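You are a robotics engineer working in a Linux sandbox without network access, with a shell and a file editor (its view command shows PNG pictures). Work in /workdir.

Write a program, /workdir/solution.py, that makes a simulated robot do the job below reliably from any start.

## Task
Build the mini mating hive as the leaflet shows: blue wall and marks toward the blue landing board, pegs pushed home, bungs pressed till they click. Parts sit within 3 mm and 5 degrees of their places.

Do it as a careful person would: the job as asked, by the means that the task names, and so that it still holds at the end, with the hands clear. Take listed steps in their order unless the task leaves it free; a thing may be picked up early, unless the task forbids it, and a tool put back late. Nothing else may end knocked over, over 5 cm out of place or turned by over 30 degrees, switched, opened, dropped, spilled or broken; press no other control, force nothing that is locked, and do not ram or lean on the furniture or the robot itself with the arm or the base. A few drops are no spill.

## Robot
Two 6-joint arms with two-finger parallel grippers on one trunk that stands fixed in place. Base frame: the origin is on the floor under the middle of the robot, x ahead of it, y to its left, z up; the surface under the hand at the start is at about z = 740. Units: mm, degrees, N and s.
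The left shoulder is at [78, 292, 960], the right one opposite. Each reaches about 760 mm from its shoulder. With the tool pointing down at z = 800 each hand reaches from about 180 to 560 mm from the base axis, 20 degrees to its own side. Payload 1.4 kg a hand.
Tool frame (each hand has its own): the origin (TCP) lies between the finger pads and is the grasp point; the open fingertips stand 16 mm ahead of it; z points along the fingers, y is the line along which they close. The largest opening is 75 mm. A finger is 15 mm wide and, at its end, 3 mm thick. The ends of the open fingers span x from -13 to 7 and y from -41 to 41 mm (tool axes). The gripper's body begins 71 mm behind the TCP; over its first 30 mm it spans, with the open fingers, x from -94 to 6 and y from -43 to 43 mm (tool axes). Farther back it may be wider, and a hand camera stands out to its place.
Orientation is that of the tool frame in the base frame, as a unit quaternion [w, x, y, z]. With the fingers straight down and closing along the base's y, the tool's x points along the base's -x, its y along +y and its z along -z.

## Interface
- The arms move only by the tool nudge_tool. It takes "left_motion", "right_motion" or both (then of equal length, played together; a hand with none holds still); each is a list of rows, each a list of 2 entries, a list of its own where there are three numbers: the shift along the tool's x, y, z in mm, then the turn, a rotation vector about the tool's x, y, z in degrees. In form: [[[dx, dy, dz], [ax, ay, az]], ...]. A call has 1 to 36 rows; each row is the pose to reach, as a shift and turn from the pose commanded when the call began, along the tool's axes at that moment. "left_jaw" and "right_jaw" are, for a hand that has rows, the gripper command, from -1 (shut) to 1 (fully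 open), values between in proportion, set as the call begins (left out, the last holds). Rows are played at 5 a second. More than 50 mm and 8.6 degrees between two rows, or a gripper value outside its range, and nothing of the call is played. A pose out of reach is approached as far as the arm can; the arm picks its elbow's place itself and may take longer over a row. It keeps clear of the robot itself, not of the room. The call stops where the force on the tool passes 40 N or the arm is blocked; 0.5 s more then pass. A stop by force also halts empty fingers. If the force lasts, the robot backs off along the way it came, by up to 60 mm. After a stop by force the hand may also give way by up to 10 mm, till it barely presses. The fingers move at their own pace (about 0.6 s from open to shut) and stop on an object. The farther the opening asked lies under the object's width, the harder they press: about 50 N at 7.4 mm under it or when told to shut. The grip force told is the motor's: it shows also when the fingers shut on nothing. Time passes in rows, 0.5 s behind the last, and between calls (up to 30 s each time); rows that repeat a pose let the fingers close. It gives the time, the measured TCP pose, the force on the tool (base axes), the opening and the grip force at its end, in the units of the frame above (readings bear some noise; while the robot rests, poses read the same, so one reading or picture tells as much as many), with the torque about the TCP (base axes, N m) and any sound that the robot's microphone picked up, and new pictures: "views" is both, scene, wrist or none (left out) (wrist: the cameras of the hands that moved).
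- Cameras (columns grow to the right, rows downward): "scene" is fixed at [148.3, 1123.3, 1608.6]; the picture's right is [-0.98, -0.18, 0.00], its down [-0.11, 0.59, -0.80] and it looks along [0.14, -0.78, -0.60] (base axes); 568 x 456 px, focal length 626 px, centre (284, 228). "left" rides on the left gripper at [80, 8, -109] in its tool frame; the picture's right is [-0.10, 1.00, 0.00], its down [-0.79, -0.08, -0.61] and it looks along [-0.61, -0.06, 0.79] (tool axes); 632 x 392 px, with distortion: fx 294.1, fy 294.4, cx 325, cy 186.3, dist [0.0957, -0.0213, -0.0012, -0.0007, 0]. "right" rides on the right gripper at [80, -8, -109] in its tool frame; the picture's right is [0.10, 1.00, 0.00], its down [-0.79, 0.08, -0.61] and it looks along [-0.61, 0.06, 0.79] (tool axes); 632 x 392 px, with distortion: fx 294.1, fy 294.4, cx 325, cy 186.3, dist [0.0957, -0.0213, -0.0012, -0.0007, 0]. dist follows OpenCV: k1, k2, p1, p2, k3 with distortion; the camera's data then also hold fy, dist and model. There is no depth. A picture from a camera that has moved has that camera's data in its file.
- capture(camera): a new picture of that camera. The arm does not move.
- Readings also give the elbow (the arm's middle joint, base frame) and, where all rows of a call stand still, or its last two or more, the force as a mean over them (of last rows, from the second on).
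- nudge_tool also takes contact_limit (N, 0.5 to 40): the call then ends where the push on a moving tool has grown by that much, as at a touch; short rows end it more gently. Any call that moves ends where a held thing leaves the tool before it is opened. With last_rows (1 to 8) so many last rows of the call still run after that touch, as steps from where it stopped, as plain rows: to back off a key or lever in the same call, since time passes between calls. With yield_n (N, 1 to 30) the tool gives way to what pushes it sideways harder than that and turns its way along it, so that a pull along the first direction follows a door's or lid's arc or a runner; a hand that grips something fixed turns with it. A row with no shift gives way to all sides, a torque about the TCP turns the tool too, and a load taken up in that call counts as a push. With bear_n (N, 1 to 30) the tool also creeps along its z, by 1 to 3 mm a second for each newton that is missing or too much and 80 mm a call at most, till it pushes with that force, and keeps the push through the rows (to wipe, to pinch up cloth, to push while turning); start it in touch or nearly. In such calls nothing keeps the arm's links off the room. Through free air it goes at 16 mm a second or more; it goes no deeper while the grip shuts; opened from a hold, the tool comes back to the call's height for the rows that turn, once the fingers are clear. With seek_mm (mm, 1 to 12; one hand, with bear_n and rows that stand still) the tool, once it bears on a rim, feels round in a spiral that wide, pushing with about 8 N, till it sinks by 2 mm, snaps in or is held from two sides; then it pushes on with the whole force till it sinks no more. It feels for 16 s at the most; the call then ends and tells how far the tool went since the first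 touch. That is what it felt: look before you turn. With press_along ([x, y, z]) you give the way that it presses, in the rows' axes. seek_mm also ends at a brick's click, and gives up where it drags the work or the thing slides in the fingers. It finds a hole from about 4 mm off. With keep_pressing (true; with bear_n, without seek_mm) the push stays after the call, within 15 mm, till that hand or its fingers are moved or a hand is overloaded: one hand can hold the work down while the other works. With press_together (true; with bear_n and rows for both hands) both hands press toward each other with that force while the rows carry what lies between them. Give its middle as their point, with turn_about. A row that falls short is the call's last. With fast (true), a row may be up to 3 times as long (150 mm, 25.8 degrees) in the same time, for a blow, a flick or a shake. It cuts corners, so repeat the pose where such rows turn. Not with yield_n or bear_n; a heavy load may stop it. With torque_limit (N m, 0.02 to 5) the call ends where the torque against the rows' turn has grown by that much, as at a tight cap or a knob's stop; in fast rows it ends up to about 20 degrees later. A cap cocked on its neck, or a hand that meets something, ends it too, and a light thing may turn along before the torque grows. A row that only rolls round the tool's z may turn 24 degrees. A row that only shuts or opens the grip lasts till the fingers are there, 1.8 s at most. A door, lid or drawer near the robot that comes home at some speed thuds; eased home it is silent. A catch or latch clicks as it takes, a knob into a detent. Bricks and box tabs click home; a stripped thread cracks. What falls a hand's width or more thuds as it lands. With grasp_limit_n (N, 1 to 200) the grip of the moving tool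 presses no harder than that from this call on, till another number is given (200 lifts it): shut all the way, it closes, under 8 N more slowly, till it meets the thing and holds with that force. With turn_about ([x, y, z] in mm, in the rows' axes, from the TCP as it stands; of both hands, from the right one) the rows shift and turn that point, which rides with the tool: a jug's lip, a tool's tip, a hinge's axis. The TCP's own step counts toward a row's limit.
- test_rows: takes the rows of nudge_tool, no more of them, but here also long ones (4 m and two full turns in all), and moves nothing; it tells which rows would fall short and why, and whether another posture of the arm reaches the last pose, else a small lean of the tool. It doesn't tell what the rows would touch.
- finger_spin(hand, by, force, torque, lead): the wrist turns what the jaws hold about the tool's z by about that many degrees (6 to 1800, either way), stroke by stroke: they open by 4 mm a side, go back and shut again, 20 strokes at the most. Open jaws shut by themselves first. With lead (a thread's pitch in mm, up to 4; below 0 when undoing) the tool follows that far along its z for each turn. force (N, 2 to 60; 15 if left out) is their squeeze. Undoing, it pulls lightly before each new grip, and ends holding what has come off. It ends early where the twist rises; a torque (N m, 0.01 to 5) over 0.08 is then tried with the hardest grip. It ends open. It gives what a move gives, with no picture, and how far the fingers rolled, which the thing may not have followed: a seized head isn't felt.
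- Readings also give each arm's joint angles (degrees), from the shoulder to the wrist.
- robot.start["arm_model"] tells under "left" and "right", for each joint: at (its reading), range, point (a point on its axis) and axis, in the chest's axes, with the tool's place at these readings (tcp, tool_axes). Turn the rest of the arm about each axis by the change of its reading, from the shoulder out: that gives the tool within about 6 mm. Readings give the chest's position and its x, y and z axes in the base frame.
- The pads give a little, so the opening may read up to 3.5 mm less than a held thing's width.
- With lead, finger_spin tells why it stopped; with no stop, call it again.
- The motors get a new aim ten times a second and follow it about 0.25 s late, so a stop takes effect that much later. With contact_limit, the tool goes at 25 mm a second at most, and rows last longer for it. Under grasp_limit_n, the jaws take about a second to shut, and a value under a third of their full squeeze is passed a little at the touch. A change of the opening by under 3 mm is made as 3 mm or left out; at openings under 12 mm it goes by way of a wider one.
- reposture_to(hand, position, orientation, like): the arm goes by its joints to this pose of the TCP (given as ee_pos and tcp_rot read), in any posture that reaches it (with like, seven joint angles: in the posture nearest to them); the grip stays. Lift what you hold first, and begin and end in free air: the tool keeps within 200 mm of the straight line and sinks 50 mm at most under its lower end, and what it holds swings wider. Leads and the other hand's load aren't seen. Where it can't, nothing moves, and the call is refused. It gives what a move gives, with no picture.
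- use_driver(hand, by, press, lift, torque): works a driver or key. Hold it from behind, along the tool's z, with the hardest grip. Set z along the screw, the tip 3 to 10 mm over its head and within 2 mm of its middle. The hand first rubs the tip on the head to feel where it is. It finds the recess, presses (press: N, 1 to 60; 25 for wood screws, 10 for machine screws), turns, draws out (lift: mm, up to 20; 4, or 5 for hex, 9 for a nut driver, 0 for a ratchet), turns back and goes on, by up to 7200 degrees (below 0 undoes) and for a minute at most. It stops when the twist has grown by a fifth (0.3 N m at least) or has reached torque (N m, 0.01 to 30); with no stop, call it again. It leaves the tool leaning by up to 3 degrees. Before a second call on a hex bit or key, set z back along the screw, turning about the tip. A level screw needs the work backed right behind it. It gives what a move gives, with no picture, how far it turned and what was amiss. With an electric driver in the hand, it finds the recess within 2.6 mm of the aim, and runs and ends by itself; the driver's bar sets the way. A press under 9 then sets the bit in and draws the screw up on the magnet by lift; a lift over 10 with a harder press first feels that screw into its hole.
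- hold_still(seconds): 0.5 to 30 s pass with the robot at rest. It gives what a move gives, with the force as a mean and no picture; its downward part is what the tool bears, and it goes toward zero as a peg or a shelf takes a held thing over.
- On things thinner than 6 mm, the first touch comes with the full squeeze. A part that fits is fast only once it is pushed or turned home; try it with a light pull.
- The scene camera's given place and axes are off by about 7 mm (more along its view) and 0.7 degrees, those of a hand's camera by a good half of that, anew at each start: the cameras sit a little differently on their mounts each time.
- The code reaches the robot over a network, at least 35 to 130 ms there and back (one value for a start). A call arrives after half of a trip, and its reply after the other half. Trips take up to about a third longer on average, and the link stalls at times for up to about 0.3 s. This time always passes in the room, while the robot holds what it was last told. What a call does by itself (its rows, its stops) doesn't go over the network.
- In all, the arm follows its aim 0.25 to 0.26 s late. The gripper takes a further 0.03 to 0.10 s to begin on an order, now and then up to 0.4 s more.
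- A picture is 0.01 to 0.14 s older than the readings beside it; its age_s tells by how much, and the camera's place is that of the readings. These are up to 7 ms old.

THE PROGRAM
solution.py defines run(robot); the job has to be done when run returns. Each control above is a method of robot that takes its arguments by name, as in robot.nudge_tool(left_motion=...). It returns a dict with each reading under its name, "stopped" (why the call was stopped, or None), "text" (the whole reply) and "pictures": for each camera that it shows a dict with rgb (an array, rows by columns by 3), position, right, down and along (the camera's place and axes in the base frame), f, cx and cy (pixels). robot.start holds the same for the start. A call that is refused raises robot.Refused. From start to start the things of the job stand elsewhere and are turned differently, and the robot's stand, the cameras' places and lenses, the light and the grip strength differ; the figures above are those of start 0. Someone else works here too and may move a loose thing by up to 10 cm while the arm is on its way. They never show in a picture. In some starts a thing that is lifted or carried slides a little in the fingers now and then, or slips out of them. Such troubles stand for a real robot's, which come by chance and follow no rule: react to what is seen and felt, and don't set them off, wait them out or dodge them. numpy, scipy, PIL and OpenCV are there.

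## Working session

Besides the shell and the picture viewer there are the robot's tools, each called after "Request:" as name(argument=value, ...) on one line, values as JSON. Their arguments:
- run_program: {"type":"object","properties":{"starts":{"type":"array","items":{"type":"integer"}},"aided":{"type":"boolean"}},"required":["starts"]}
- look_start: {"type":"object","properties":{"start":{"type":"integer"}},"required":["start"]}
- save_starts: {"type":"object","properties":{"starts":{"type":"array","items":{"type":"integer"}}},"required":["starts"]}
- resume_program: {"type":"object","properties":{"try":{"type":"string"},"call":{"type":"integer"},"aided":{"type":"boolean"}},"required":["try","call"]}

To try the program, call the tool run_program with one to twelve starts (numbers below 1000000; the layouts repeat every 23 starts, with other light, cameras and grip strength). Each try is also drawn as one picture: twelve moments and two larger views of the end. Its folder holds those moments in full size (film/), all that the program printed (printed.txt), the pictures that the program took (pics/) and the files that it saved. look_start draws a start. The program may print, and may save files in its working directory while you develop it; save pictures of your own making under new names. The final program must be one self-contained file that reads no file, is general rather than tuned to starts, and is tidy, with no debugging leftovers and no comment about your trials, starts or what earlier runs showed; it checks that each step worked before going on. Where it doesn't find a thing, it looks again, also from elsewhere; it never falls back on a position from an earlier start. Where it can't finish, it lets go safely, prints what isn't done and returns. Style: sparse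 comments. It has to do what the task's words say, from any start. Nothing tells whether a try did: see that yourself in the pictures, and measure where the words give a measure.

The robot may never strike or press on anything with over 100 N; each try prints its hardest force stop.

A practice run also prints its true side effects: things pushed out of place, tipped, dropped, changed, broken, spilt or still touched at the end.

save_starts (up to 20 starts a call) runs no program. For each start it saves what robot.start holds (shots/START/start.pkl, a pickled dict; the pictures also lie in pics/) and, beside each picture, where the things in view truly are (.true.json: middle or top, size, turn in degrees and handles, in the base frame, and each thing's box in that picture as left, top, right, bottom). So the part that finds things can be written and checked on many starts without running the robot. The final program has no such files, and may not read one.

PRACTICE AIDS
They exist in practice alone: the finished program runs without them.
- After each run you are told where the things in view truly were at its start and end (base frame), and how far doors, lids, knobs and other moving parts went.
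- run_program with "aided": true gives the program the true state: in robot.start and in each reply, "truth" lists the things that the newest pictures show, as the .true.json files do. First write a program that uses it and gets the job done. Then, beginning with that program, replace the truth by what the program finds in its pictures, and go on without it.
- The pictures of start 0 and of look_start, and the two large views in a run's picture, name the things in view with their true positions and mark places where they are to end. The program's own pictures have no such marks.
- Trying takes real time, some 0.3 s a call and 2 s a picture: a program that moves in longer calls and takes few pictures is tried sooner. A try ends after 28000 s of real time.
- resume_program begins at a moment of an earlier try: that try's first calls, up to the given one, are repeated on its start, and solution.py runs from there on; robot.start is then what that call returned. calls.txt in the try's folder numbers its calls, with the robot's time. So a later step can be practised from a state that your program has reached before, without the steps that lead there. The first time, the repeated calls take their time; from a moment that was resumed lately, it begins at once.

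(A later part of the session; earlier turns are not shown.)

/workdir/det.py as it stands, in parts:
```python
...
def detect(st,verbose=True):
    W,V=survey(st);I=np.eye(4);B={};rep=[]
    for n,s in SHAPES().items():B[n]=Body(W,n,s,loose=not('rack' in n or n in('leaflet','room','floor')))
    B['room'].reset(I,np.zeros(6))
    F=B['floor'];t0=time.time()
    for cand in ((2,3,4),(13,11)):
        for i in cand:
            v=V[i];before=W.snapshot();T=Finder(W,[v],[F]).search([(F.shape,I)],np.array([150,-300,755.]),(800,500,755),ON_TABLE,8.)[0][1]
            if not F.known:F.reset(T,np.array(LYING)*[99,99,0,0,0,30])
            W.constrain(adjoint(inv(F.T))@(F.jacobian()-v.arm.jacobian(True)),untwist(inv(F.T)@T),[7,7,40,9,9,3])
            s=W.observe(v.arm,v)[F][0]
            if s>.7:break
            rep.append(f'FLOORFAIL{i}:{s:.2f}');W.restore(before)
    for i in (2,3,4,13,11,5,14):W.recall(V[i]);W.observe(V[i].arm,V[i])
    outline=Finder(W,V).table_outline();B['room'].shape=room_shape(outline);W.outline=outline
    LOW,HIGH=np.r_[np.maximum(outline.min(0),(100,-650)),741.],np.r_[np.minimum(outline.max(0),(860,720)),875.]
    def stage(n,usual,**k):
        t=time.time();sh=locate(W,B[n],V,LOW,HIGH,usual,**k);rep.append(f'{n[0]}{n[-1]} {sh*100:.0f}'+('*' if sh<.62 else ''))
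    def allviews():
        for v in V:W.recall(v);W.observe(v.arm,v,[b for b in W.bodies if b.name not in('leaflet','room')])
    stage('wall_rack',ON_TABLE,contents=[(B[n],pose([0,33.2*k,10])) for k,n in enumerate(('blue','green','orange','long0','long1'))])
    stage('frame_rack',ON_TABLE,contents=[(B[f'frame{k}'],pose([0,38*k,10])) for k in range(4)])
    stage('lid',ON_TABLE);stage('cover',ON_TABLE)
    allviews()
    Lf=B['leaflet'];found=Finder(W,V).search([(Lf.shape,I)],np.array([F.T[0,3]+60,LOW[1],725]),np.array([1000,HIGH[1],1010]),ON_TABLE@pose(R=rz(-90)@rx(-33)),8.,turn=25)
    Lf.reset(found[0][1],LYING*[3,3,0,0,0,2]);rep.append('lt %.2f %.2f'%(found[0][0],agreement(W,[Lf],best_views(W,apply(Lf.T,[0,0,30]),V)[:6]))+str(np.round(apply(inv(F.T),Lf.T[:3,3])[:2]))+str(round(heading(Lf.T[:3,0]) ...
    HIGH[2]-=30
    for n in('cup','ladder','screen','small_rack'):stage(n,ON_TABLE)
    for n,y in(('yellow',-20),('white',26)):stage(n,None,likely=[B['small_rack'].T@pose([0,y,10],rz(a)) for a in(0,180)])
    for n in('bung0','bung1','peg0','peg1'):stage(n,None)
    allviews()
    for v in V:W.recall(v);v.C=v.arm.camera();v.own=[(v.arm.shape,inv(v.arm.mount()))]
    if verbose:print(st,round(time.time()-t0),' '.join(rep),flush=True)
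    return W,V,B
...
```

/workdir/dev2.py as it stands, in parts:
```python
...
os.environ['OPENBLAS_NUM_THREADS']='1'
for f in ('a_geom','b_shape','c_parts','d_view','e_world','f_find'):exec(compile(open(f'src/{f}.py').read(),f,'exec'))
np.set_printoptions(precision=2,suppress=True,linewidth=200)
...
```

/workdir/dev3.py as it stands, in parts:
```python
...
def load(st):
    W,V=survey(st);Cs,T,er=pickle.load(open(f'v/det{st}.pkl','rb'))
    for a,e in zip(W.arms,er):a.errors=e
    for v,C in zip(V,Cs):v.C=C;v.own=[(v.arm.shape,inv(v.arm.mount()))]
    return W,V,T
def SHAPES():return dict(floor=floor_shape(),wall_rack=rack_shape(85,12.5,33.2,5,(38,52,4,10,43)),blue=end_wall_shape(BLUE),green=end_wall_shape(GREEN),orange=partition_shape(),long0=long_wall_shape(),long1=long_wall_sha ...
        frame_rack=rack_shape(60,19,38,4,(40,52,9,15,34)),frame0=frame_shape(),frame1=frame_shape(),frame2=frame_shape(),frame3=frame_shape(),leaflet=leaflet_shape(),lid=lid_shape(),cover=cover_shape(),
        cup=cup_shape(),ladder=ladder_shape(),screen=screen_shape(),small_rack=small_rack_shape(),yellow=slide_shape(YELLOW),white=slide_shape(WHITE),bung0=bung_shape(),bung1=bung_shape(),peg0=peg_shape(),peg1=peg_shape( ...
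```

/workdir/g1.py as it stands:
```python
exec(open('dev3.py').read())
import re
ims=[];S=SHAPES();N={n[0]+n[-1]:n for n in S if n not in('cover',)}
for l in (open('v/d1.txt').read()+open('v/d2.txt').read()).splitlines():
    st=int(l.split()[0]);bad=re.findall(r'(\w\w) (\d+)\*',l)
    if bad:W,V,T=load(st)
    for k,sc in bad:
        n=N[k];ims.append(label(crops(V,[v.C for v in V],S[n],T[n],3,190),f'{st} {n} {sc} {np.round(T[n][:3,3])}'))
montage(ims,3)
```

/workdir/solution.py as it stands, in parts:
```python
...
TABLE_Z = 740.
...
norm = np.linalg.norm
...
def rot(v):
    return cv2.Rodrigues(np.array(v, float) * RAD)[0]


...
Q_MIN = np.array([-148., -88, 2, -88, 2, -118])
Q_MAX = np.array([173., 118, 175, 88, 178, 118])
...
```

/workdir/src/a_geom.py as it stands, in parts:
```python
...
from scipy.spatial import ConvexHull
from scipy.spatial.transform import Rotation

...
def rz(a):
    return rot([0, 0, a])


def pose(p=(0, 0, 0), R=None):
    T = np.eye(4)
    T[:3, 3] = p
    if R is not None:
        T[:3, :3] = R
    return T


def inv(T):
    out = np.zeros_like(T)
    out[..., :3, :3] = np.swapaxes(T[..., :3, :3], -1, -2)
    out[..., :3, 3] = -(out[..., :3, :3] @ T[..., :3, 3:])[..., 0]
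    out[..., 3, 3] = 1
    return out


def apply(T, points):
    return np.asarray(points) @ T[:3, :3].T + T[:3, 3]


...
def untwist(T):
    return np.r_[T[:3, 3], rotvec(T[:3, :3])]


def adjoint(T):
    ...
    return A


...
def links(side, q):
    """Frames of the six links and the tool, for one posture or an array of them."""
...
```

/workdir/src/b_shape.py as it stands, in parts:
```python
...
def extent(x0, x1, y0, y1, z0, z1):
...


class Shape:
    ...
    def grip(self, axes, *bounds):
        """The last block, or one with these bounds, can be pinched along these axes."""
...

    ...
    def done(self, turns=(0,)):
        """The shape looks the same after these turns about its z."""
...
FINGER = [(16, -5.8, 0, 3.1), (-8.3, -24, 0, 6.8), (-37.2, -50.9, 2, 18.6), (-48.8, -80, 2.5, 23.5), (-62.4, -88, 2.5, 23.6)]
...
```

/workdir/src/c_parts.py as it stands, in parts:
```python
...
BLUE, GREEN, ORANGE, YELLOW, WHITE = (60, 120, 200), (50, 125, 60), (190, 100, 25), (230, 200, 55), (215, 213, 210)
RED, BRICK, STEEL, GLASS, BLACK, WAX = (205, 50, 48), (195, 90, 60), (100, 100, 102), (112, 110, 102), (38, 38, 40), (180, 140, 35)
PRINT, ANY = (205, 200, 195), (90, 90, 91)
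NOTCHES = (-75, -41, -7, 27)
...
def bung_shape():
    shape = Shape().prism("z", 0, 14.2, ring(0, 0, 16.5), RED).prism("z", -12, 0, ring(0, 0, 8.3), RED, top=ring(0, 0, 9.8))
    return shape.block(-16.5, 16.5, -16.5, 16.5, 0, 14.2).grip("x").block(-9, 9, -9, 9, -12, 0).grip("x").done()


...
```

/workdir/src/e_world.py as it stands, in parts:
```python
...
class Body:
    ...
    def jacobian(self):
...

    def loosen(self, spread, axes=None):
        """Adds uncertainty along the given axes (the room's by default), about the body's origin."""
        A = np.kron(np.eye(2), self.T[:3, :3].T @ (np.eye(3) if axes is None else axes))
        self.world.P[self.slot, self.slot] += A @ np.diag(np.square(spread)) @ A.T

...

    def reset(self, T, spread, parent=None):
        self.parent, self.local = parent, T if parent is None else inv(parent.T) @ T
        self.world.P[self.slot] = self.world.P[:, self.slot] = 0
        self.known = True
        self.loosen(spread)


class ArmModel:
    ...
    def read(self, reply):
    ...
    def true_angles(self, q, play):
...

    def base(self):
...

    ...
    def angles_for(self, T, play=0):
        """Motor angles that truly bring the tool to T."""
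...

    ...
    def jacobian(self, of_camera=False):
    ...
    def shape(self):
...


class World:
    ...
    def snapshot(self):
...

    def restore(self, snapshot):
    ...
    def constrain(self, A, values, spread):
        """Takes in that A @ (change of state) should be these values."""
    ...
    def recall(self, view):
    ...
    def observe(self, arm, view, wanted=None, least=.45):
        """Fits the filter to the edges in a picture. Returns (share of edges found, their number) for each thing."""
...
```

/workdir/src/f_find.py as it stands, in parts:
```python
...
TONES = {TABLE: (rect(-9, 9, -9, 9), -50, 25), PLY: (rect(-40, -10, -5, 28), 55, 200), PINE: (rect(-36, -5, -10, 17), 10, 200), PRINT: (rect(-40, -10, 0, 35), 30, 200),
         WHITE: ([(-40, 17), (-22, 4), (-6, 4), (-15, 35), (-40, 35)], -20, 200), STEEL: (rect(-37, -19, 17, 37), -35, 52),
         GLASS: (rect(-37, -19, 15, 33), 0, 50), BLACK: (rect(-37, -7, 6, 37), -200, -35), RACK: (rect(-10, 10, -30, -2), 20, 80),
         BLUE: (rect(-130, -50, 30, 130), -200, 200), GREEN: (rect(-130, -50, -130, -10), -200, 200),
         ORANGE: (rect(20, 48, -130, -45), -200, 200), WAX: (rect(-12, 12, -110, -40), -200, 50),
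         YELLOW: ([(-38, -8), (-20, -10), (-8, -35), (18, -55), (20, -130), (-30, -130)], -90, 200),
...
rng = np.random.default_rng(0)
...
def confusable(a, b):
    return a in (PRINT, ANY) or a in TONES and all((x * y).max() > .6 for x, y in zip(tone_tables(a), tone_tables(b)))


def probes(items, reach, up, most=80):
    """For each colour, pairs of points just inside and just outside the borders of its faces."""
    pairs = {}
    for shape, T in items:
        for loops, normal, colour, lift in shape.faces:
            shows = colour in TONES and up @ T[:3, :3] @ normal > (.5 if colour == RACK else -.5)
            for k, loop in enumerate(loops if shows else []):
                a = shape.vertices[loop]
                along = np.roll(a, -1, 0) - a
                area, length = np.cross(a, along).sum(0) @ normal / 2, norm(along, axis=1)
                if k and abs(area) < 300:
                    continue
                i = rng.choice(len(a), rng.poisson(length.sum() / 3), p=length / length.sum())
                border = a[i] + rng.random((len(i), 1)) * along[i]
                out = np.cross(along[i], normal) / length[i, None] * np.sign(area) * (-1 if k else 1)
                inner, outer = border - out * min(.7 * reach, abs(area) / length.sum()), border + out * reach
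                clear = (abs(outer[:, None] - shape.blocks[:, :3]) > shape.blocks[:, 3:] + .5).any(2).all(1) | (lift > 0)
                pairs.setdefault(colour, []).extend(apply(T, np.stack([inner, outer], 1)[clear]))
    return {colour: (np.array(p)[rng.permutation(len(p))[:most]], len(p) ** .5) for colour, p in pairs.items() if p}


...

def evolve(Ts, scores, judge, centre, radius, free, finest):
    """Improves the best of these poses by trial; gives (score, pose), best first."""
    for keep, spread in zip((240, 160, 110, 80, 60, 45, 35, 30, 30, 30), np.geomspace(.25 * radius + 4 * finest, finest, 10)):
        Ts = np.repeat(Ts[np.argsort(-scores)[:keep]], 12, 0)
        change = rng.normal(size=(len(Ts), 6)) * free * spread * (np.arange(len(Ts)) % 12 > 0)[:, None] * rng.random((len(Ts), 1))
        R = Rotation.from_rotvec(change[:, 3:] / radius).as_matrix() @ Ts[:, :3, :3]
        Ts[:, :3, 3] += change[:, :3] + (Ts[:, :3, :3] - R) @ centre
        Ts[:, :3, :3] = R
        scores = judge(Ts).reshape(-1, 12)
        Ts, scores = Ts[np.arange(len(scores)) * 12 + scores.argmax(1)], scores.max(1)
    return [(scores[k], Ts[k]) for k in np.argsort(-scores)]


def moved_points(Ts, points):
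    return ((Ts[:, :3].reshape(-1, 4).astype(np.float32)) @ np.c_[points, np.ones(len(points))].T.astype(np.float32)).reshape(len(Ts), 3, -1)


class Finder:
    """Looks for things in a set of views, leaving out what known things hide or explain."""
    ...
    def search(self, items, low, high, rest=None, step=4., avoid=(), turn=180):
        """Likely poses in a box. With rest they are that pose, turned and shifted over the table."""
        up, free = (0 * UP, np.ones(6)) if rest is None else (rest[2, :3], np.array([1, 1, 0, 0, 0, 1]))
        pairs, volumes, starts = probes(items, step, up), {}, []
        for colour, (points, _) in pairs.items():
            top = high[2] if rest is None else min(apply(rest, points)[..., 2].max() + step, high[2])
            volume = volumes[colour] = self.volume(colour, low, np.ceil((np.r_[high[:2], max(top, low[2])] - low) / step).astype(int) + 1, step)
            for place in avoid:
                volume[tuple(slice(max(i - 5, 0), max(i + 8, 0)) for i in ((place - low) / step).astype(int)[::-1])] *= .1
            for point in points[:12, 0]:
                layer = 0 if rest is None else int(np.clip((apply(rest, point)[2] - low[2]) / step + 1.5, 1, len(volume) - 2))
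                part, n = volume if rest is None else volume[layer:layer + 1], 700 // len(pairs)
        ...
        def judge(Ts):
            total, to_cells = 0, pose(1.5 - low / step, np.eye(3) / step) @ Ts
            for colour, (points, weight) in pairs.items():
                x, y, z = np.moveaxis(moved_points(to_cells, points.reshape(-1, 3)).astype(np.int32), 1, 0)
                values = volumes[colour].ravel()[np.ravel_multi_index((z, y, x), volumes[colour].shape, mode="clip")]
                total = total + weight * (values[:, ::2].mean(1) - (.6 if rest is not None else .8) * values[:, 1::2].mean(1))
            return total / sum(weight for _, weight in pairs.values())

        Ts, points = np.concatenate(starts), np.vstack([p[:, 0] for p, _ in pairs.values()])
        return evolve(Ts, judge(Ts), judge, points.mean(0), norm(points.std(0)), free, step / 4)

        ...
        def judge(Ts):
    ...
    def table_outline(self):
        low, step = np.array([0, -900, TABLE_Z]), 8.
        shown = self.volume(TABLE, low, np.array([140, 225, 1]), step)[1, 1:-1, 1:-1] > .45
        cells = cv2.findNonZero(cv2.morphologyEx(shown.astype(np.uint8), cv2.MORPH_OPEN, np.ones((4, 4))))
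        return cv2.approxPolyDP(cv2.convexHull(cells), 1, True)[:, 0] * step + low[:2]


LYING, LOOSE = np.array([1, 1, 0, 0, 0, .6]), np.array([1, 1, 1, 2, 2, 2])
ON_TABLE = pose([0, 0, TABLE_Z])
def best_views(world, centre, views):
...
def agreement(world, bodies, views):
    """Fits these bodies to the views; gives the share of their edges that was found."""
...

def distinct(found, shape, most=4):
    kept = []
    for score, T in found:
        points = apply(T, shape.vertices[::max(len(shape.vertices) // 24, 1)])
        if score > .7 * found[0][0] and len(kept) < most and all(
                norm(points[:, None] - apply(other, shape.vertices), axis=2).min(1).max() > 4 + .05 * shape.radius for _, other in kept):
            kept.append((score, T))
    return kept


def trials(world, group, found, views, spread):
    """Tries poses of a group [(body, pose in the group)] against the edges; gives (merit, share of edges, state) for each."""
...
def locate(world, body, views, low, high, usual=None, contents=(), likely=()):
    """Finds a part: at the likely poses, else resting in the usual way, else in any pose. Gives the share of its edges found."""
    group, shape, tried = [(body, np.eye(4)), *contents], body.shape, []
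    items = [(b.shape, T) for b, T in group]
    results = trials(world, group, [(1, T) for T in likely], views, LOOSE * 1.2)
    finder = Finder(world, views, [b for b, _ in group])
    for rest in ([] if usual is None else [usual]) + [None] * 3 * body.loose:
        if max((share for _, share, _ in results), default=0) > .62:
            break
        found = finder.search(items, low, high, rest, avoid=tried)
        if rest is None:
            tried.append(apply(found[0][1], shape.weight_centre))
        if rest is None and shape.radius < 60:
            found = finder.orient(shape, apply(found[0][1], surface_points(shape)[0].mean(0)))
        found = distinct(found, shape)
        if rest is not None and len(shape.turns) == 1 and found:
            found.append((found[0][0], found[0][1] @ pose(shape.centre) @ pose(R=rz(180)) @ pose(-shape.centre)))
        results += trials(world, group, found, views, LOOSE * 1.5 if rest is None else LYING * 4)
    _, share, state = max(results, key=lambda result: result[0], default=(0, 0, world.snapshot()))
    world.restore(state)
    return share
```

View /workdir/v/a.png

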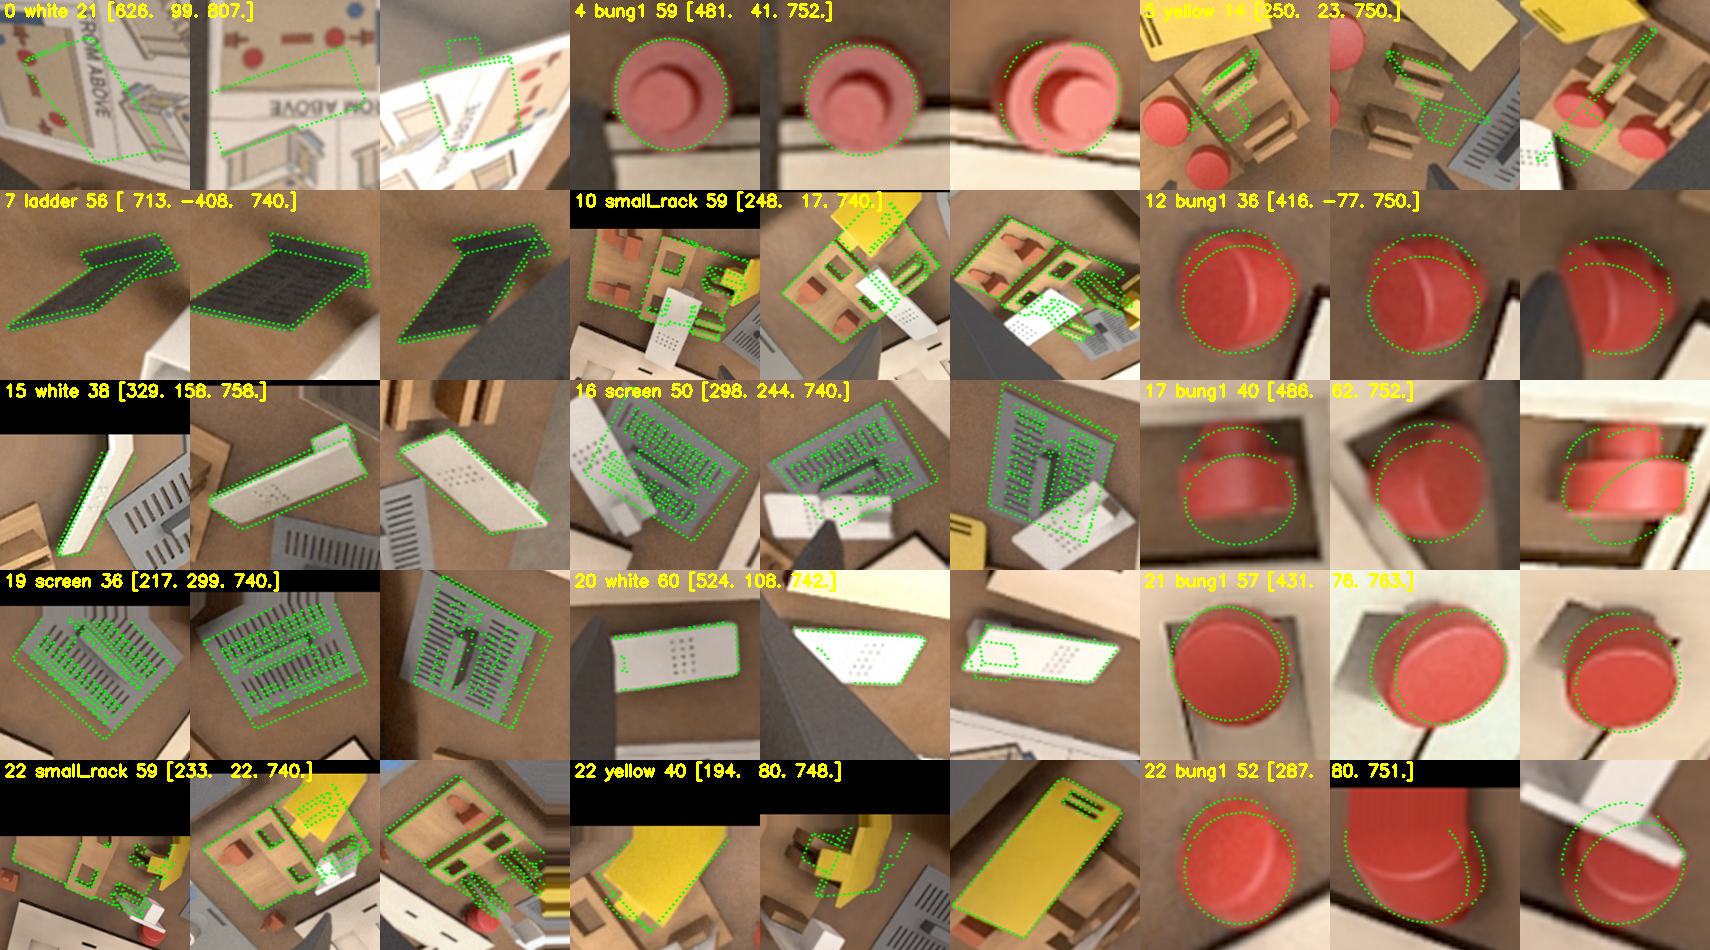

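```bash
cd /workdir && python3 - <<'EOF'
s=open('src/f_find.py').read()
a=s.index("def evolve");b=s.index("def moved_points")
s=s[:a]+'''def evolve(Ts, judge, centre, radius, free, finest):
    """Improves the best of these poses by trial, keeping unlike ones alive; gives (score, pose), best first."""
    scores = judge(Ts)
    for keep, spread in zip((240, 160, 120, 100, 80, 70, 60, 50, 50, 50), np.geomspace(.25 * radius + 4 * finest, finest, 10)):
        order = np.argsort(-scores)[:4 * keep]
        marks = np.c_[Ts[order, :3, :3].reshape(-1, 9), (Ts[order, :3, :3] @ centre + Ts[order, :3, 3]) / radius]
        rivals = np.tril(cdist(marks, marks) < .8, -1).sum(1)
        Ts = np.repeat(Ts[order[np.argsort(-scores[order] * .85 ** rivals)[:keep]]], 12, 0)
        change = rng.normal(size=(len(Ts), 6)) * free * spread * (np.arange(len(Ts)) % 12 > 0)[:, None] * rng.random((len(Ts), 1))
        R = Rotation.from_rotvec(change[:, 3:] / radius).as_matrix() @ Ts[:, :3, :3]
        Ts[:, :3, 3] += change[:, :3] + (Ts[:, :3, :3] - R) @ centre
        Ts[:, :3, :3] = R
        scores = judge(Ts).reshape(-1, 12)
        Ts, scores = Ts[np.arange(len(scores)) * 12 + scores.argmax(1)], scores.max(1)
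    return [(scores[k], Ts[k]) for k in np.argsort(-scores)]


'''+s[b:]
s=s.replace("evolve(Ts, judge(Ts), judge,","evolve(Ts, judge,")
s=s.replace("def distinct(found, shape, most=4):","def distinct(found, shape, most):").replace("score > .7 * found[0][0]","score > .6 * found[0][0]").replace("found = distinct(found, shape)","found = distinct(found, shape, 7 if shape.radius < 60 else 3)")
s=s.replace("return a in (PRINT, ANY) or a in TONES","return a == PRINT or a == GREY and b in (WHITE, STEEL, GLASS, BLACK, PRINT) or a in TONES")
s=s.replace("np.ones((4, 4))))\n        return","np.ones((4, 4))))\n        return")
s=s.replace("cells = cv2.findNonZero(cv2.morphologyEx(shown.astype(np.uint8), cv2.MORPH_OPEN, np.ones((4, 4))))","cells = cv2.findNonZero(cv2.dilate(cv2.erode(shown.astype(np.uint8), np.ones((5, 5))), np.ones((7, 7))))")
s=s.replace("+ [None] * 3 * body.loose:","* 2 + [None] * 3 * body.loose:")
open('src/f_find.py','w').write(s)
s=open('src/c_parts.py').read().replace("ANY","GREY");open('src/c_parts.py','w').write(s)
s=open('src/a_geom.py').read().replace("from scipy.spatial.transform","from scipy.spatial.distance import cdist\nfrom scipy.spatial.transform");open('src/a_geom.py','w').write(s)
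s=open('det.py').read()
a=s.index("    for cand in");b=s.index("    for i in (2,3,4,13")
s=s[:a]+'''    for cand in ((2,3,4),(13,11)):
        for i in cand:
            v=V[i];before=W.snapshot();found=distinct(Finder(W,[v],[F]).search([(F.shape,I)],np.array([150,-300,755.]),(800,500,755),ON_TABLE@pose(R=rz(-90)),8.,turn=60),F.shape,3);s=0
            for _,T in found:
                if not F.known:F.reset(T,np.array(LYING)*[99,99,0,0,0,30])
                W.constrain(adjoint(inv(F.T))@(F.jacobian()-v.arm.jacobian(True)),untwist(inv(F.T)@T),[7,7,40,9,9,3])
                s=W.observe(v.arm,v)[F][0]
                if s>.7:break
                rep.append(f'FLOORFAIL{i}:{s:.2f}');W.restore(before)
            if s>.7:break
'''+s[b:]
s=s.replace("np.maximum(outline.min(0),(100,-650))","np.maximum(outline.min(0)-30,(100,-650))")
s=s.replace("Lf.reset(found[0][1],LYING*[3,3,0,0,0,2]);rep.append('lt %.2f %.2f'%(found[0][0],agreement(W,[Lf],best_views(W,apply(Lf.T,[0,0,30]),V)[:6]))+","_,sh,state=max(trials(W,[(Lf,I)],distinct(found,Lf.shape,4),V,LYING*3),key=lambda r:r[0]);W.restore(state);rep.append('lt %.2f %.2f'%(found[0][0],sh)+")
open('det.py','w').write(s)
EOF
(python3 det.py 0 1 2 3 4 5 6 7 8 9 10 11 > v/d1.txt 2>&1 & python3 det.py 12 13 14 15 16 17 18 19 20 21 22 > v/d2.txt 2>&1; wait); cat v/d1.txt v/d2.txt | sed 's/wk [6-9]. fk [6-9]. ld [6-9]. cr [6-9].//';rm -f v/a.png; python3 g1.py
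```

```text
0 29  lt 0.31 0.52[-141.  205.]-94 cp 65 lr 74 sn 85 sk 74 yw 85 we 87 b0 94 b1 76 p0 85 p1 80
1 31  lt 0.27 0.09[89. -9.]-92 cp 24* lr 76 sn 92 sk 69 yw 92 we 85 b0 74 b1 84 p0 75 p1 75
2 28  lt 0.28 0.61[-24. 233.]-87 cp 73 lr 68 sn 94 sk 79 yw 88 we 84 b0 81 b1 82 p0 90 p1 82
3 36  lt 0.31 0.48[ -6. 202.]-91 cp 80 lr 81 sn 75 sk 81 yw 87 we 63 b0 94 b1 88 p0 86 p1 77
4 29  lt 0.24 0.52[ 61. 157.]-84 cp 84 lr 84 sn 93 sk 63 yw 80 we 80 b0 78 b1 80 p0 81 p1 86
5 32  lt 0.29 0.77[ -5. 188.]-90 cp 62 lr 79 sn 94 sk 65 yw 92 we 89 b0 84 b1 75 p0 84 p1 86
6 29  lt 0.32 0.74[ 68. 210.]-82 cp 74 lr 73 sn 86 sk 70 yw 94 we 78 b0 78 b1 68 p0 79 p1 89
7 34  lt 0.26 0.60[-56. 182.]-93 cp 62* lr 57* sn 92 sk 72 yw 79 we 80 b0 67 b1 54* p0 79 p1 81
8 37  lt 0.36 0.62[ 87. 169.]-83 cp 77 lr 62* sn 75 sk 70 yw 80 we 80 b0 84 b1 72 p0 85 p1 74
9 35  lt 0.28 0.74[ 39. 203.]-90 cp 76 lr 81 sn 94 sk 80 yw 82 we 85 b0 83 b1 85 p0 84 p1 80
10 36  lt 0.26 0.57[-18. 177.]-90 cp 77 lr 80 sn 96 sk 58* yw 66 we 76 b0 80 b1 83 p0 83 p1 83
11 33  lt 0.29 0.75[ 10. 213.]-85 cp 87 lr 74 sn 91 sk 75 yw 82 we 54* b0 79 b1 90 p0 75 p1 85
12 31  lt 0.19 0.76[-10. 219.]-87 cp 83 lr 77 sn 78 sk 77 yw 90 we 74 b0 62 b1 84 p0 84 p1 85
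13 27  lt 0.24 0.58[-14. 217.]-90 cp 73 lr 64 sn 90 sk 70 yw 76 we 82 b0 91 b1 86 p0 85 p1 80
14 34  lt 0.25 0.51[  2. 215.]-92 cp 81 lr 81 sn 91 sk 82 yw 89 we 85 b0 85 b1 83 p0 76 p1 70
15 32  lt 0.20 0.65[ 23. 199.]-89 cp 68 lr 69 sn 88 sk 88 yw 92 we 71 b0 84 b1 78 p0 88 p1 83
16 37  lt 0.27 0.57[-18. 220.]-94 cp 80 lr 65 sn 20* sk 73 yw 89 we 86 b0 88 b1 71 p0 84 p1 72
17 38  lt 0.20 0.69[-83. 219.]-87 cp 67 lr 69 sn 78 sk 76 yw 82 we 17* b0 85 b1 61* p0 81 p1 86
18 30  lt 0.28 0.68[ 20. 235.]-93 cp 75 lr 76 sn 94 sk 64 yw 87 we 82 b0 69 b1 69 p0 82 p1 76
19 30  lt 0.26 0.47[ -3. 219.]-88 cp 77 lr 73 sn 93 sk 74 yw 92 we 81 b0 80 b1 71 p0 83 p1 75
20 33  lt 0.27 0.58[ 42. 211.]-90 cp 73 lr 74 sn 92 sk 77 yw 89 we 86 b0 83 b1 77 p0 84 p1 82
21 30 FLOORFAIL13:0.36  lt 0.27 0.56[-53. 192.]-94 cp 82 lr 87 sn 93 sk 71 yw 85 we 83 b0 84 b1 80 p0 83 p1 91
22 34  lt 0.31 0.50[ -2. 209.]-92 cp 77 lr 74 sn 97 sk 59* yw 88 we 80 b0 78 b1 62* p0 67 p1 79
```

```bash
cd /workdir && python3 - <<'EOF'
s=open('src/f_find.py').read()
s=s.replace("def probes(items, reach, up, most=80):","def probes(items, reach, up, top, most=80):")
s=s.replace("""                pairs.setdefault(colour, []).extend(apply(T, np.stack([inner, outer], 1)[clear]))""","""                pairs.setdefault(colour, []).extend(apply(T, np.stack([inner, outer], 1)[clear & (apply(T, inner) @ up < top)]))""")
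s=s.replace("probes(items, step, up), {}, []","probes(items, step, up, high[2] - TABLE_Z + 1), {}, []")
open('src/f_find.py','w').write(s)
s=open('det.py').read()
s=s.replace("np.array([1000,HIGH[1],1010])","np.array([1000,HIGH[1],830])").replace("    allviews()\n    for v in V:W.recall(v);v.C","    for n,k in again:stage(n,*k)\n    allviews()\n    for v in V:W.recall(v);v.C")
s=s.replace("    def stage(n,usual,**k):\n","    again=[]\n    def stage(n,usual,last=False,**k):\n").replace("+('*' if sh<.62 else ''))","+('*' if sh<.55 else ''))\n        if sh<.55 and not last:again.append((n,(usual,True)))")
open('det.py','w').write(s)
s=open('src/e_world.py').read()
s=s.replace('''    def loosen(self, spread, axes=None):
        """Adds uncertainty along the given axes (the room's by default), about the body's origin."""
        A = np.kron(np.eye(2), self.T[:3, :3].T @ (np.eye(3) if axes is None else axes))
''','''    def loosen(self, spread, frame=None):
        """Adds uncertainty along the axes of a frame; by default the room's, at the body's origin."""
        A = adjoint(inv(self.T) @ (pose(self.T[:3, 3]) if frame is None else frame))
''')
s=s.replace('''    def reset(self, T, spread, parent=None):''','''    def reset(self, T, spread, parent=None, frame=None):''').replace("        self.loosen(spread)\n","        self.loosen(spread, frame)\n")
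open('src/e_world.py','w').write(s)
s=open('src/c_parts.py').read()
s=s.replace('''.block(-9, 9, -9, 9, -12, 0).grip("x").done()''','''.block(-9, 9, -9, 9, -12, 0).grip("x").done(range(0, 360, 18))''')
open('src/c_parts.py','w').write(s)
s=open('dev2.py').read().replace("'f_find'):","'f_find','g_space'):");open('dev2.py','w').write(s)
EOF
cat > src/g_space.py <<'EOF'

# ---------------------------------------------------------------- room to move (boxes: their poses and half sizes)

MM_PER_DEGREE = np.array([8, 8, 7, 4, 3.5, 2.5])
LINK_BLOCKS = {1: extent(-42, 42, -45, 45, -40, 300), 2: extent(-42, 245, -42, 42, -38, 95), 3: extent(-75, 75, -42, 42, -110, 40)}
HAND_BLOCKS = np.array([extent(-97, 9, -47, 47, -104, -64), extent(-82, -6, -38, 38, -170, -104),
                        extent(-6, 62, -24, 24, -160, -104), extent(58, 104, -28, 28, -142, -90)])


def finger_blocks():
    z, back, _, outer = np.array(FINGER[::-1]).T
    cuts = [16, 11, 4, -8, -18, -28, -38, -70]
    return np.array([extent(np.interp(low, z, back), 6.5, 0, np.interp(low, z, outer), low, high) for high, low in zip(cuts, cuts[1:])])


FINGER_BLOCKS = finger_blocks()


def placed(T, blocks):
    boxes = np.repeat(T[..., None, :, :], blocks.shape[-2], -3)
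    boxes[..., :3, 3] += (T[..., None, :3, :3] @ blocks[..., :3, None])[..., 0]
    return boxes, np.broadcast_to(blocks[..., 3:], boxes.shape[:-2] + (3,))


def joined(boxes):
    return np.concatenate([T for T, _ in boxes], -3), np.concatenate([half for _, half in boxes], -2)


def hand_boxes(T, opening):
    finger = FINGER_BLOCKS + np.asarray(opening)[..., None, None] * [0, .5, 0, 0, 0, 0]
    return joined([placed(T, finger), placed(T, finger * [1, -1, 1, 1, 1, 1]), placed(T, HAND_BLOCKS)])


def arm_boxes(arm, q, opening, load=None):
    """Boxes of an arm at these motor angles; load is (shape, its pose in the tool)."""
    frames = [arm.base() @ frame for frame in links(arm.side, arm.true_angles(q, 0))]
    boxes = [hand_boxes(frames[6], opening)] + [placed(frames[k], block[None]) for k, block in LINK_BLOCKS.items()]
    return joined(boxes + ([placed(frames[6] @ load[1], load[0].blocks)] if load else []))


def separation(A, a, B, b):
    """The widest gap between pairs of boxes along any separating axis; negative where they overlap."""
    M = inv(A) @ B
    R, Q, t, i, j = M[:, :3, :3], abs(M[:, :3, :3]), M[:, :3, 3:], [1, 2, 0], [2, 0, 1]
    a, b = a[:, :, None], b[:, None, :]
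    faces_a = abs(t) - a - (Q * b).sum(2, keepdims=True)
    faces_b = abs((t * R).sum(1, keepdims=True)) - b - (Q * a).sum(1, keepdims=True)
    edges = abs(t[:, j] * R[:, i] - t[:, i] * R[:, j]) - a[:, i] * Q[:, j] - a[:, j] * Q[:, i] - b[:, :, i] * Q[:, :, j] - b[:, :, j] * Q[:, :, i]
    edges = np.where(Q < .999, edges / np.sqrt(np.maximum(1 - Q * Q, 1e-3)), -1e3)
    return np.maximum(np.maximum(faces_a, faces_b), edges).max((1, 2), initial=-1e3)


def clearance(movers, obstacles, reach=30.):
    """For each row of moving boxes the least gap to the obstacles, up to the reach."""
    (A, a), (B, b), result = movers, obstacles, np.full(len(movers[0]), float(reach))
    span = (abs(B[:, :3, :3]) @ b[..., None])[..., 0] + reach
    for first in range(0, len(A), 200):
        T, half = A[first:first + 200].reshape(-1, 4, 4), a[first:first + 200].reshape(-1, 3)
        size = (abs(T[:, :3, :3]) @ half[..., None])[..., 0]
        low, high = T[:, :3, 3] - size, T[:, :3, 3] + size
        near = np.flatnonzero(((B[:, :3, 3] + span > low.min(0)) & (B[:, :3, 3] - span < high.max(0))).all(1))
        touching = True
        for k in range(3):
            touching = touching & (B[near, k, 3] + span[near, k] > low[:, k, None]) & (B[near, k, 3] - span[near, k] < high[:, k, None])
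        i, j = np.nonzero(touching)
        np.minimum.at(result, first + i // A.shape[1], separation(T[i], half[i], B[near[j]], b[near[j]]))
    return result


def strain(q):
    """How awkward a posture is; infinite where the arm cannot hold it."""
    spare = np.minimum(q - np.maximum(Q_MIN, [-120, -45, 26, -90, 20, -120]), np.minimum(Q_MAX, [120, 120, 170, 90, 160, 120]) - q)
    cost = (np.maximum(1 - spare / [20, 20, 25, 8, 25, 15], 0) ** 2).sum(-1) + (abs(q[..., 4] - 90) / 70) ** 2
    return np.where((spare > .5).all(-1), cost, np.inf)


def find_path(start, goal, room, margin=22.):
    """Postures from start to goal between which straight moves keep clear; room gives the clearance of postures."""
    ends = np.array([start, goal])
    cramped = np.minimum(room(ends), margin)

    def free(q):
        ramps = .8 * cramped - 1 + .2 * cdist(q * MM_PER_DEGREE, ends * MM_PER_DEGREE)
        return room(q) >= np.minimum(ramps.min(1), margin)

    def passable(a, b):
        q = np.linspace(a, b, int(norm((a - b) * MM_PER_DEGREE) / 14) + 3)[1:-1]
        return free(q[len(q) // 6::len(q) // 3 + 1]).all() and free(q).all()

    if passable(start, goal):
        return ends
    for count in (150, 400):
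        along, size = np.clip(rng.uniform(-.4, 1.4, (count, 1)), 0, 1), rng.uniform(.15, count / 130, (count, 1))
        nodes = start + along * (goal - start) + (rng.normal(size=(count, 6)) * [12, 14, 14, 18, 12, 18] + [0, -9, -5, 0, 0, 0]) * size
        nodes = nodes[strain(nodes) < 3]
        nodes = np.vstack([ends, nodes[free(nodes)]])
        lengths, proven = cdist(nodes * MM_PER_DEGREE, nodes * MM_PER_DEGREE) ** 1.15 + 150, set()
        for _ in range(count):
            previous, path = dijkstra(lengths, indices=0, return_predecessors=True)[1], [1]
            if previous[1] < 0:
                break
            while path[0]:
                path.insert(0, previous[path[0]])
            for a, b in zip(path, path[1:]):
                if (a, b) not in proven and not passable(nodes[a], nodes[b]):
                    lengths[a, b] = lengths[b, a] = 0
                    break
                proven.add((a, b))
            else:
                return nodes[path]
    return None


# ---------------------------------------------------------------- grasps

PAD = np.array([(x, 0, z) for z in np.arange(15, -14, -2.) for x in np.arange(5.5, -26, -2) if x > -5.8 - .75 * (16 - z)])
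FINGER_PLAY, HOVER = 9., 55.


def backed(distance):
    return pose([0, 0, -distance])


@functools.lru_cache(None)
def grasps_of(shape):
    """Tool poses in the part's frame, with the width they pinch and a cost for how badly they hold."""
    poses, widths, costs = [], [], []
    for (axis, block), angle, flip in itertools.product(shape.grips, range(0, 360, 15), (1, -1)):
        centre, half, y = block[:3], block[3:], np.eye(3)[axis] * flip
        z = rot(np.eye(3)[axis] * angle) @ np.eye(3)[axis - 1]
        x = np.cross(y, z)
        across = abs(x) @ half
        for offset in np.linspace(-across, across, 2 * int(np.clip(across / 3.5, 2, 7)) + 1)[1:-1]:
            line = centre + offset * x + np.arange(-150, 150.)[:, None] * z
            inside = line[(abs(line - centre) <= half + .01).all(1)]
            for depth in [d for d in (4, 8, 12, 17, 25) if d < len(inside) + 6 and (d > 4 or len(inside) < 8 or half[axis] > 8)]:
                T = pose(inside[0] + (depth - 16) * z, np.c_[x, y, z])
                touch = apply(T, PAD)
                touch = touch[(abs(touch - centre) <= half + .01).all(1)]
                if len(touch) >= 7:
                    lever = norm(touch.mean(0) - shape.weight_centre)
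                    poses.append(T)
                    widths.append(2 * half[axis])
                    costs.append(14 / len(touch) + 2 / norm(touch.std(0)) + (lever / 70) ** 2 + .15 * (angle % 90 > 0))
    poses, widths, costs = np.array(poses), np.array(widths), np.array(costs)
    room = np.min([clearance(hand_boxes(poses @ backed(d), widths + FINGER_PLAY), placed(np.eye(4), shape.blocks), 3) for d in (0, 15, 35)], 0)
    keep = (room > 1.2) & (costs < 5)
    return poses[keep], widths[keep], costs[keep]


def reach_costs(hand, Ts, out, poses):
    """For each pose of a part and each grasp: the strain of holding it there, of backing off, and of moving the part by out."""
    tools = Ts[:, None] @ poses
    costs = np.full(tools.shape[:2], np.inf)
    chosen = tools[..., 2, 2] < .5
    costs[chosen] = strain(hand.angles_for(tools[chosen]))
    chosen = np.isfinite(costs)
    costs[chosen] += (strain(hand.angles_for(tools[chosen] @ backed(HOVER))) + strain(hand.angles_for(pose(out) @ tools[chosen]))) / 3
    return costs


def crowding(hand, tools, widths, out, obstacles):
    """A cost for how little room the hand has at these poses and on its ways to them."""
    room = np.full(len(tools), 8.)
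    for ahead, back, extra in ((0, 0, 0), (0, 18, 1), (0, HOVER, 6), (.4, 0, 1), (1, 0, 3)):
        alive = np.flatnonzero(room > .8)
        q = hand.angles_for(pose(ahead * np.asarray(out)) @ tools[alive] @ backed(back))
        room[alive] = np.minimum(room[alive], clearance(arm_boxes(hand, q, widths[alive] + FINGER_PLAY), obstacles, 8 + extra) - extra)
    return np.where(room > .8, 3 / np.maximum(room, .8) - .375, np.inf)


def hold_costs(hand, Ts, out, poses, widths, obstacles, extra=0):
    """For each grasp the least cost over these alternative poses of the part, and which pose has it."""
    costs = reach_costs(hand, Ts, out, poses) + np.reshape(extra, (-1, 1))
    i, j = np.nonzero(np.isfinite(costs))
    costs[i, j] += crowding(hand, Ts[i] @ poses[j], widths[j], out, obstacles)
    return costs.min(0), costs.argmin(0)
EOF
(python3 det.py 0 1 2 3 4 5 6 7 8 9 10 11 > v/d1.txt 2>&1 & python3 det.py 12 13 14 15 16 17 18 19 20 21 22 > v/d2.txt 2>&1; wait); cat v/d1.txt v/d2.txt | sed 's/ [a-z][a-z0-9] [6-9][0-9]//g'
cat > g6.py <<'EOF'
exec(open('dev3.py').read())
S=SHAPES()
for a,b in(('long1','long0'),('frame1','frame0'),('frame2','frame0'),('frame3','frame0'),('bung1','bung0'),('peg1','peg0')):S[a]=S[b]
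G=dict(screen=(pose([-24,0,10]),25),long0=(pose([0,-60,1]),35),long1=(pose([0,60,1]),35),blue=(pose([-102.5,0,15],rz(-90)),120),green=(pose([102.5,0,15],rz(90)),120),orange=(pose([54.5,0,15],rz(90)),120),
 cup=(pose([78.5,0,10],rz(90)),125),ladder=(pose([78.5,0,12],rz(90)),120),**{f'frame{k}':(pose([x,0,38],rz(90)),95) for k,x in enumerate(NOTCHES)},
 yellow=(pose([-107,0,15],rz(-90)),70),white=(pose([107,0,15],rz(90)),70),cover=(pose([0,0,115]),45),lid=(pose([0,0,118]),45),peg0=(pose([-105,0,123]),10),peg1=(pose([105,0,123],rz(180)),10),bung0=(pose([-58,0,138]),35),bung1=(pose([74,30,138]),35))
if __name__=='__main__':
  t=time.time();print({n:len(grasps_of(S[n])[0]) for n in G},time.time()-t)
  for st in map(int,sys.argv[1:]):
    W,V,T=load(st);rep=[];t=time.time()
    for n,(g,out) in G.items():
        P,w,c=grasps_of(S[n]);ob=joined([placed(T[k],S[k].blocks) for k in S if k!=n]);r=''
        goal=T['floor']@g;goals=goal@S[n].turns
        if n=='orange':goals=np.array([goal,goal@pose(R=rz(180))])
        if n in('yellow','white'):goals=np.array([pose([0,0,z])@goal for z in(0,14,28)])
        best=[]
        for h in W.arms:
            a=hold_costs(h,T[n]@S[n].turns,[0,0,60 if S[n].radius>62 else 35],P,w,ob)[0];b=hold_costs(h,goals,[0,0,out],P,w,ob)[0];best.append(((a+b+c).min(),(a+c).min(),(b+c).min()))
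        best=np.array(best);k=best[:,0].argmin()
        rep.append(f'{n[0]}{n[-1]}:'+('LR'[k]+f'{best[k,0]:.0f}' if np.isfinite(best[k,0]) else '**'+''.join('LR'[j] for j in range(2) if np.isfinite(best[j,1]))+'>'+''.join('LR'[j] for j in range(2) if np.isfinite(best[j,2]))))
        T[n]=goal
    print(st,round(time.time()-t),' '.join(rep),flush=True)
EOF
python3 g6.py 0 1
```

```text
0 28 lt 0.66 0.51[-140.  205.]-94
1 36 lt 0.68 0.57[-72. 164.]-94 b1 50*
2 33 lt 0.68 0.62[-21. 232.]-87
3 30 lt 0.58 0.42[-19. 203.]-92
4 34 lt 0.66 0.51[ 79. 158.]-84
5 34 lt 0.76 0.81[ -5. 188.]-90
6 24 lt 0.67 0.75[ 69. 211.]-82
7 31 lt 0.65 0.58[-57. 183.]-93 lr 57
8 31 lt 0.71 0.62[ 87. 170.]-83
9 31 lt 0.68 0.73[ 39. 203.]-90
10 32 lt 0.71 0.58[-18. 177.]-90 sk 58
11 32 lt 0.67 0.77[ 11. 213.]-86 b1 59
12 30 lt 0.58 0.51[-22. 219.]-87 b1 56
13 35 lt 0.67 0.59[-13. 217.]-90 lr 59
14 35 lt 0.63 0.55[ -3. 215.]-92
15 43 lt 0.44 0.65[ 22. 199.]-89 we 35* we 42*
16 37 lt 0.64 0.56[-18. 220.]-94
17 37 lt 0.55 0.62[-103.  217.]-87 we 17* we 32*
18 29 lt 0.69 0.59[ 22. 235.]-92
19 26 lt 0.66 0.50[ -4. 219.]-88
20 31 lt 0.61 0.60[ 37. 210.]-90
21 27 FLOORFAIL13:0.35 lt 0.60 0.56[-53. 192.]-94
22 46 lt 0.67 0.62[-16. 209.]-92 yw 52* yw 50*
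{'screen': 2682, 'long0': 2180, 'long1': 2180, 'blue': 2722, 'green': 2722, 'orange': 2288, 'cup': 3632, 'ladder': 2222, 'frame0': 3334, 'frame1': 3334, 'frame2': 3334, 'frame3': 3334, 'yellow': 2737, 'white': 2737, 'cover': 1390, 'lid': 732, 'peg0': 2130, 'peg1': 2130, 'bung0': 1456, 'bung1': 1456} 4.616896629333496
0 4 sn:L2 l0:L1 l1:L1 be:L1 gn:L2 oe:L1 cp:R2 lr:R2 f0:R3 f1:R2 f2:R2 f3:**R>LR yw:L1 we:**LR>LR cr:R2 ld:L1 p0:**LR>LR p1:**LR>LR b0:**>LR b1:L1
1 3 sn:L1 l0:L1 l1:**L>LR be:L1 gn:L1 oe:L1 cp:R6 lr:R2 f0:**R>L f1:R8 f2:R4 f3:R2 yw:L1 we:R2 cr:L2 ld:L0 p0:L4 p1:L4 b0:L2 b1:**R>LR
```

```bash
cd /workdir
(python3 g6.py 0 1 2 3 4 5 6 7 8 9 10 11 > v/g1.txt 2>&1 & python3 g6.py 12 13 14 15 16 17 18 19 20 21 22 > v/g2.txt 2>&1; wait); cat v/g1.txt v/g2.txt | grep -v screen | sed -E 's/ [a-z][a-z0-9]:[LR][0-3]\b//g'
```

```text
0 5 f3:**R>LR we:**LR>LR p0:**LR>LR p1:**LR>LR b0:**>LR
1 3 l1:**L>LR cp:R6 f0:**R>L f1:R8 f2:R4 p0:L4 p1:L4 b1:**R>LR
2 4 l1:**>LR gn:**L>LR cp:R5 f1:R5 we:**>LR p0:**LR>L p1:L4 b0:**>LR
3 5 sn:**LR>LR cp:R5 yw:**>LR we:**>LR p1:**LR>LR b0:**>LR
4 5 sn:**LR>L l1:**>LR gn:**L>LR b0:**>LR
5 3 l1:**L>LR gn:**L>LR cp:R5 yw:**LR>LR we:**LR>LR p0:**R>L p1:**>LR
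6 3 l1:**>LR cp:R5 yw:**LR>LR p0:**L>L p1:**L>LR b1:L4
7 3 l0:**>LR l1:**>L gn:**L>LR oe:**L>LR cp:R5 p0:**R>L p1:**LR>LR b1:**>LR
8 3 l0:**>LR l1:**>R cp:R6 f0:R6 f1:R4 p0:**R>L b0:**L>LR b1:L4
9 6 yw:**>LR we:**L>LR p1:**LR>LR b0:**>LR b1:**>LR
10 4 yw:L5 we:**L>LR b0:**>LR b1:**>LR
11 3 l0:**>LR l1:**>LR gn:**L>LR f3:**>LR we:**L>LR b0:**>LR
12 3 l0:**>LR l1:**>R gn:**L>LR cp:R5 lr:**>LR f0:**R>LR f1:R5 f2:**R>LR f3:**>LR yw:**LR>L we:**R>LR p1:**LR>LR
13 4 sn:**>LR p0:**>LR p1:**LR>LR
14 4 lr:**>LR we:**L>LR p1:**LR>LR b0:**>LR
15 2 l0:**>LR l1:**>LR gn:**L>LR oe:**>LR cp:R5 f0:**>L f1:**>LR f2:R5 yw:**LR>L we:**R>LR cr:**LR>LR p0:**LR>L p1:L4
16 4 l0:**>LR l1:**>LR gn:**L>LR cp:R5 lr:**>LR f0:R8 f1:R5 f3:R5 yw:**LR>L we:**LR>LR p0:**R>L p1:**>LR b1:**>LR
17 3 l0:R6 l1:**LR>LR gn:**L>LR cp:R5 f3:**>LR we:**>R p1:**LR>LR b1:**>LR
18 4 sn:**> yw:**>LR p1:**LR>LR b0:**>LR
19 5 gn:**L>LR cp:**R>LR yw:**L>L p0:**>L p1:L5 b0:**>LR b1:**>LR
20 5 cp:R5 yw:**LR>LR we:**L>LR p0:**LR>L b0:**>LR b1:**>LR
21 5 gn:**L>LR cp:R6 f0:**>L p0:**LR>L p1:**LR>LR b0:**>LR b1:**>LR
22 4 lr:**>LR f0:**R>LR yw:**>LR p0:**LR>LR p1:**LR>LR
```

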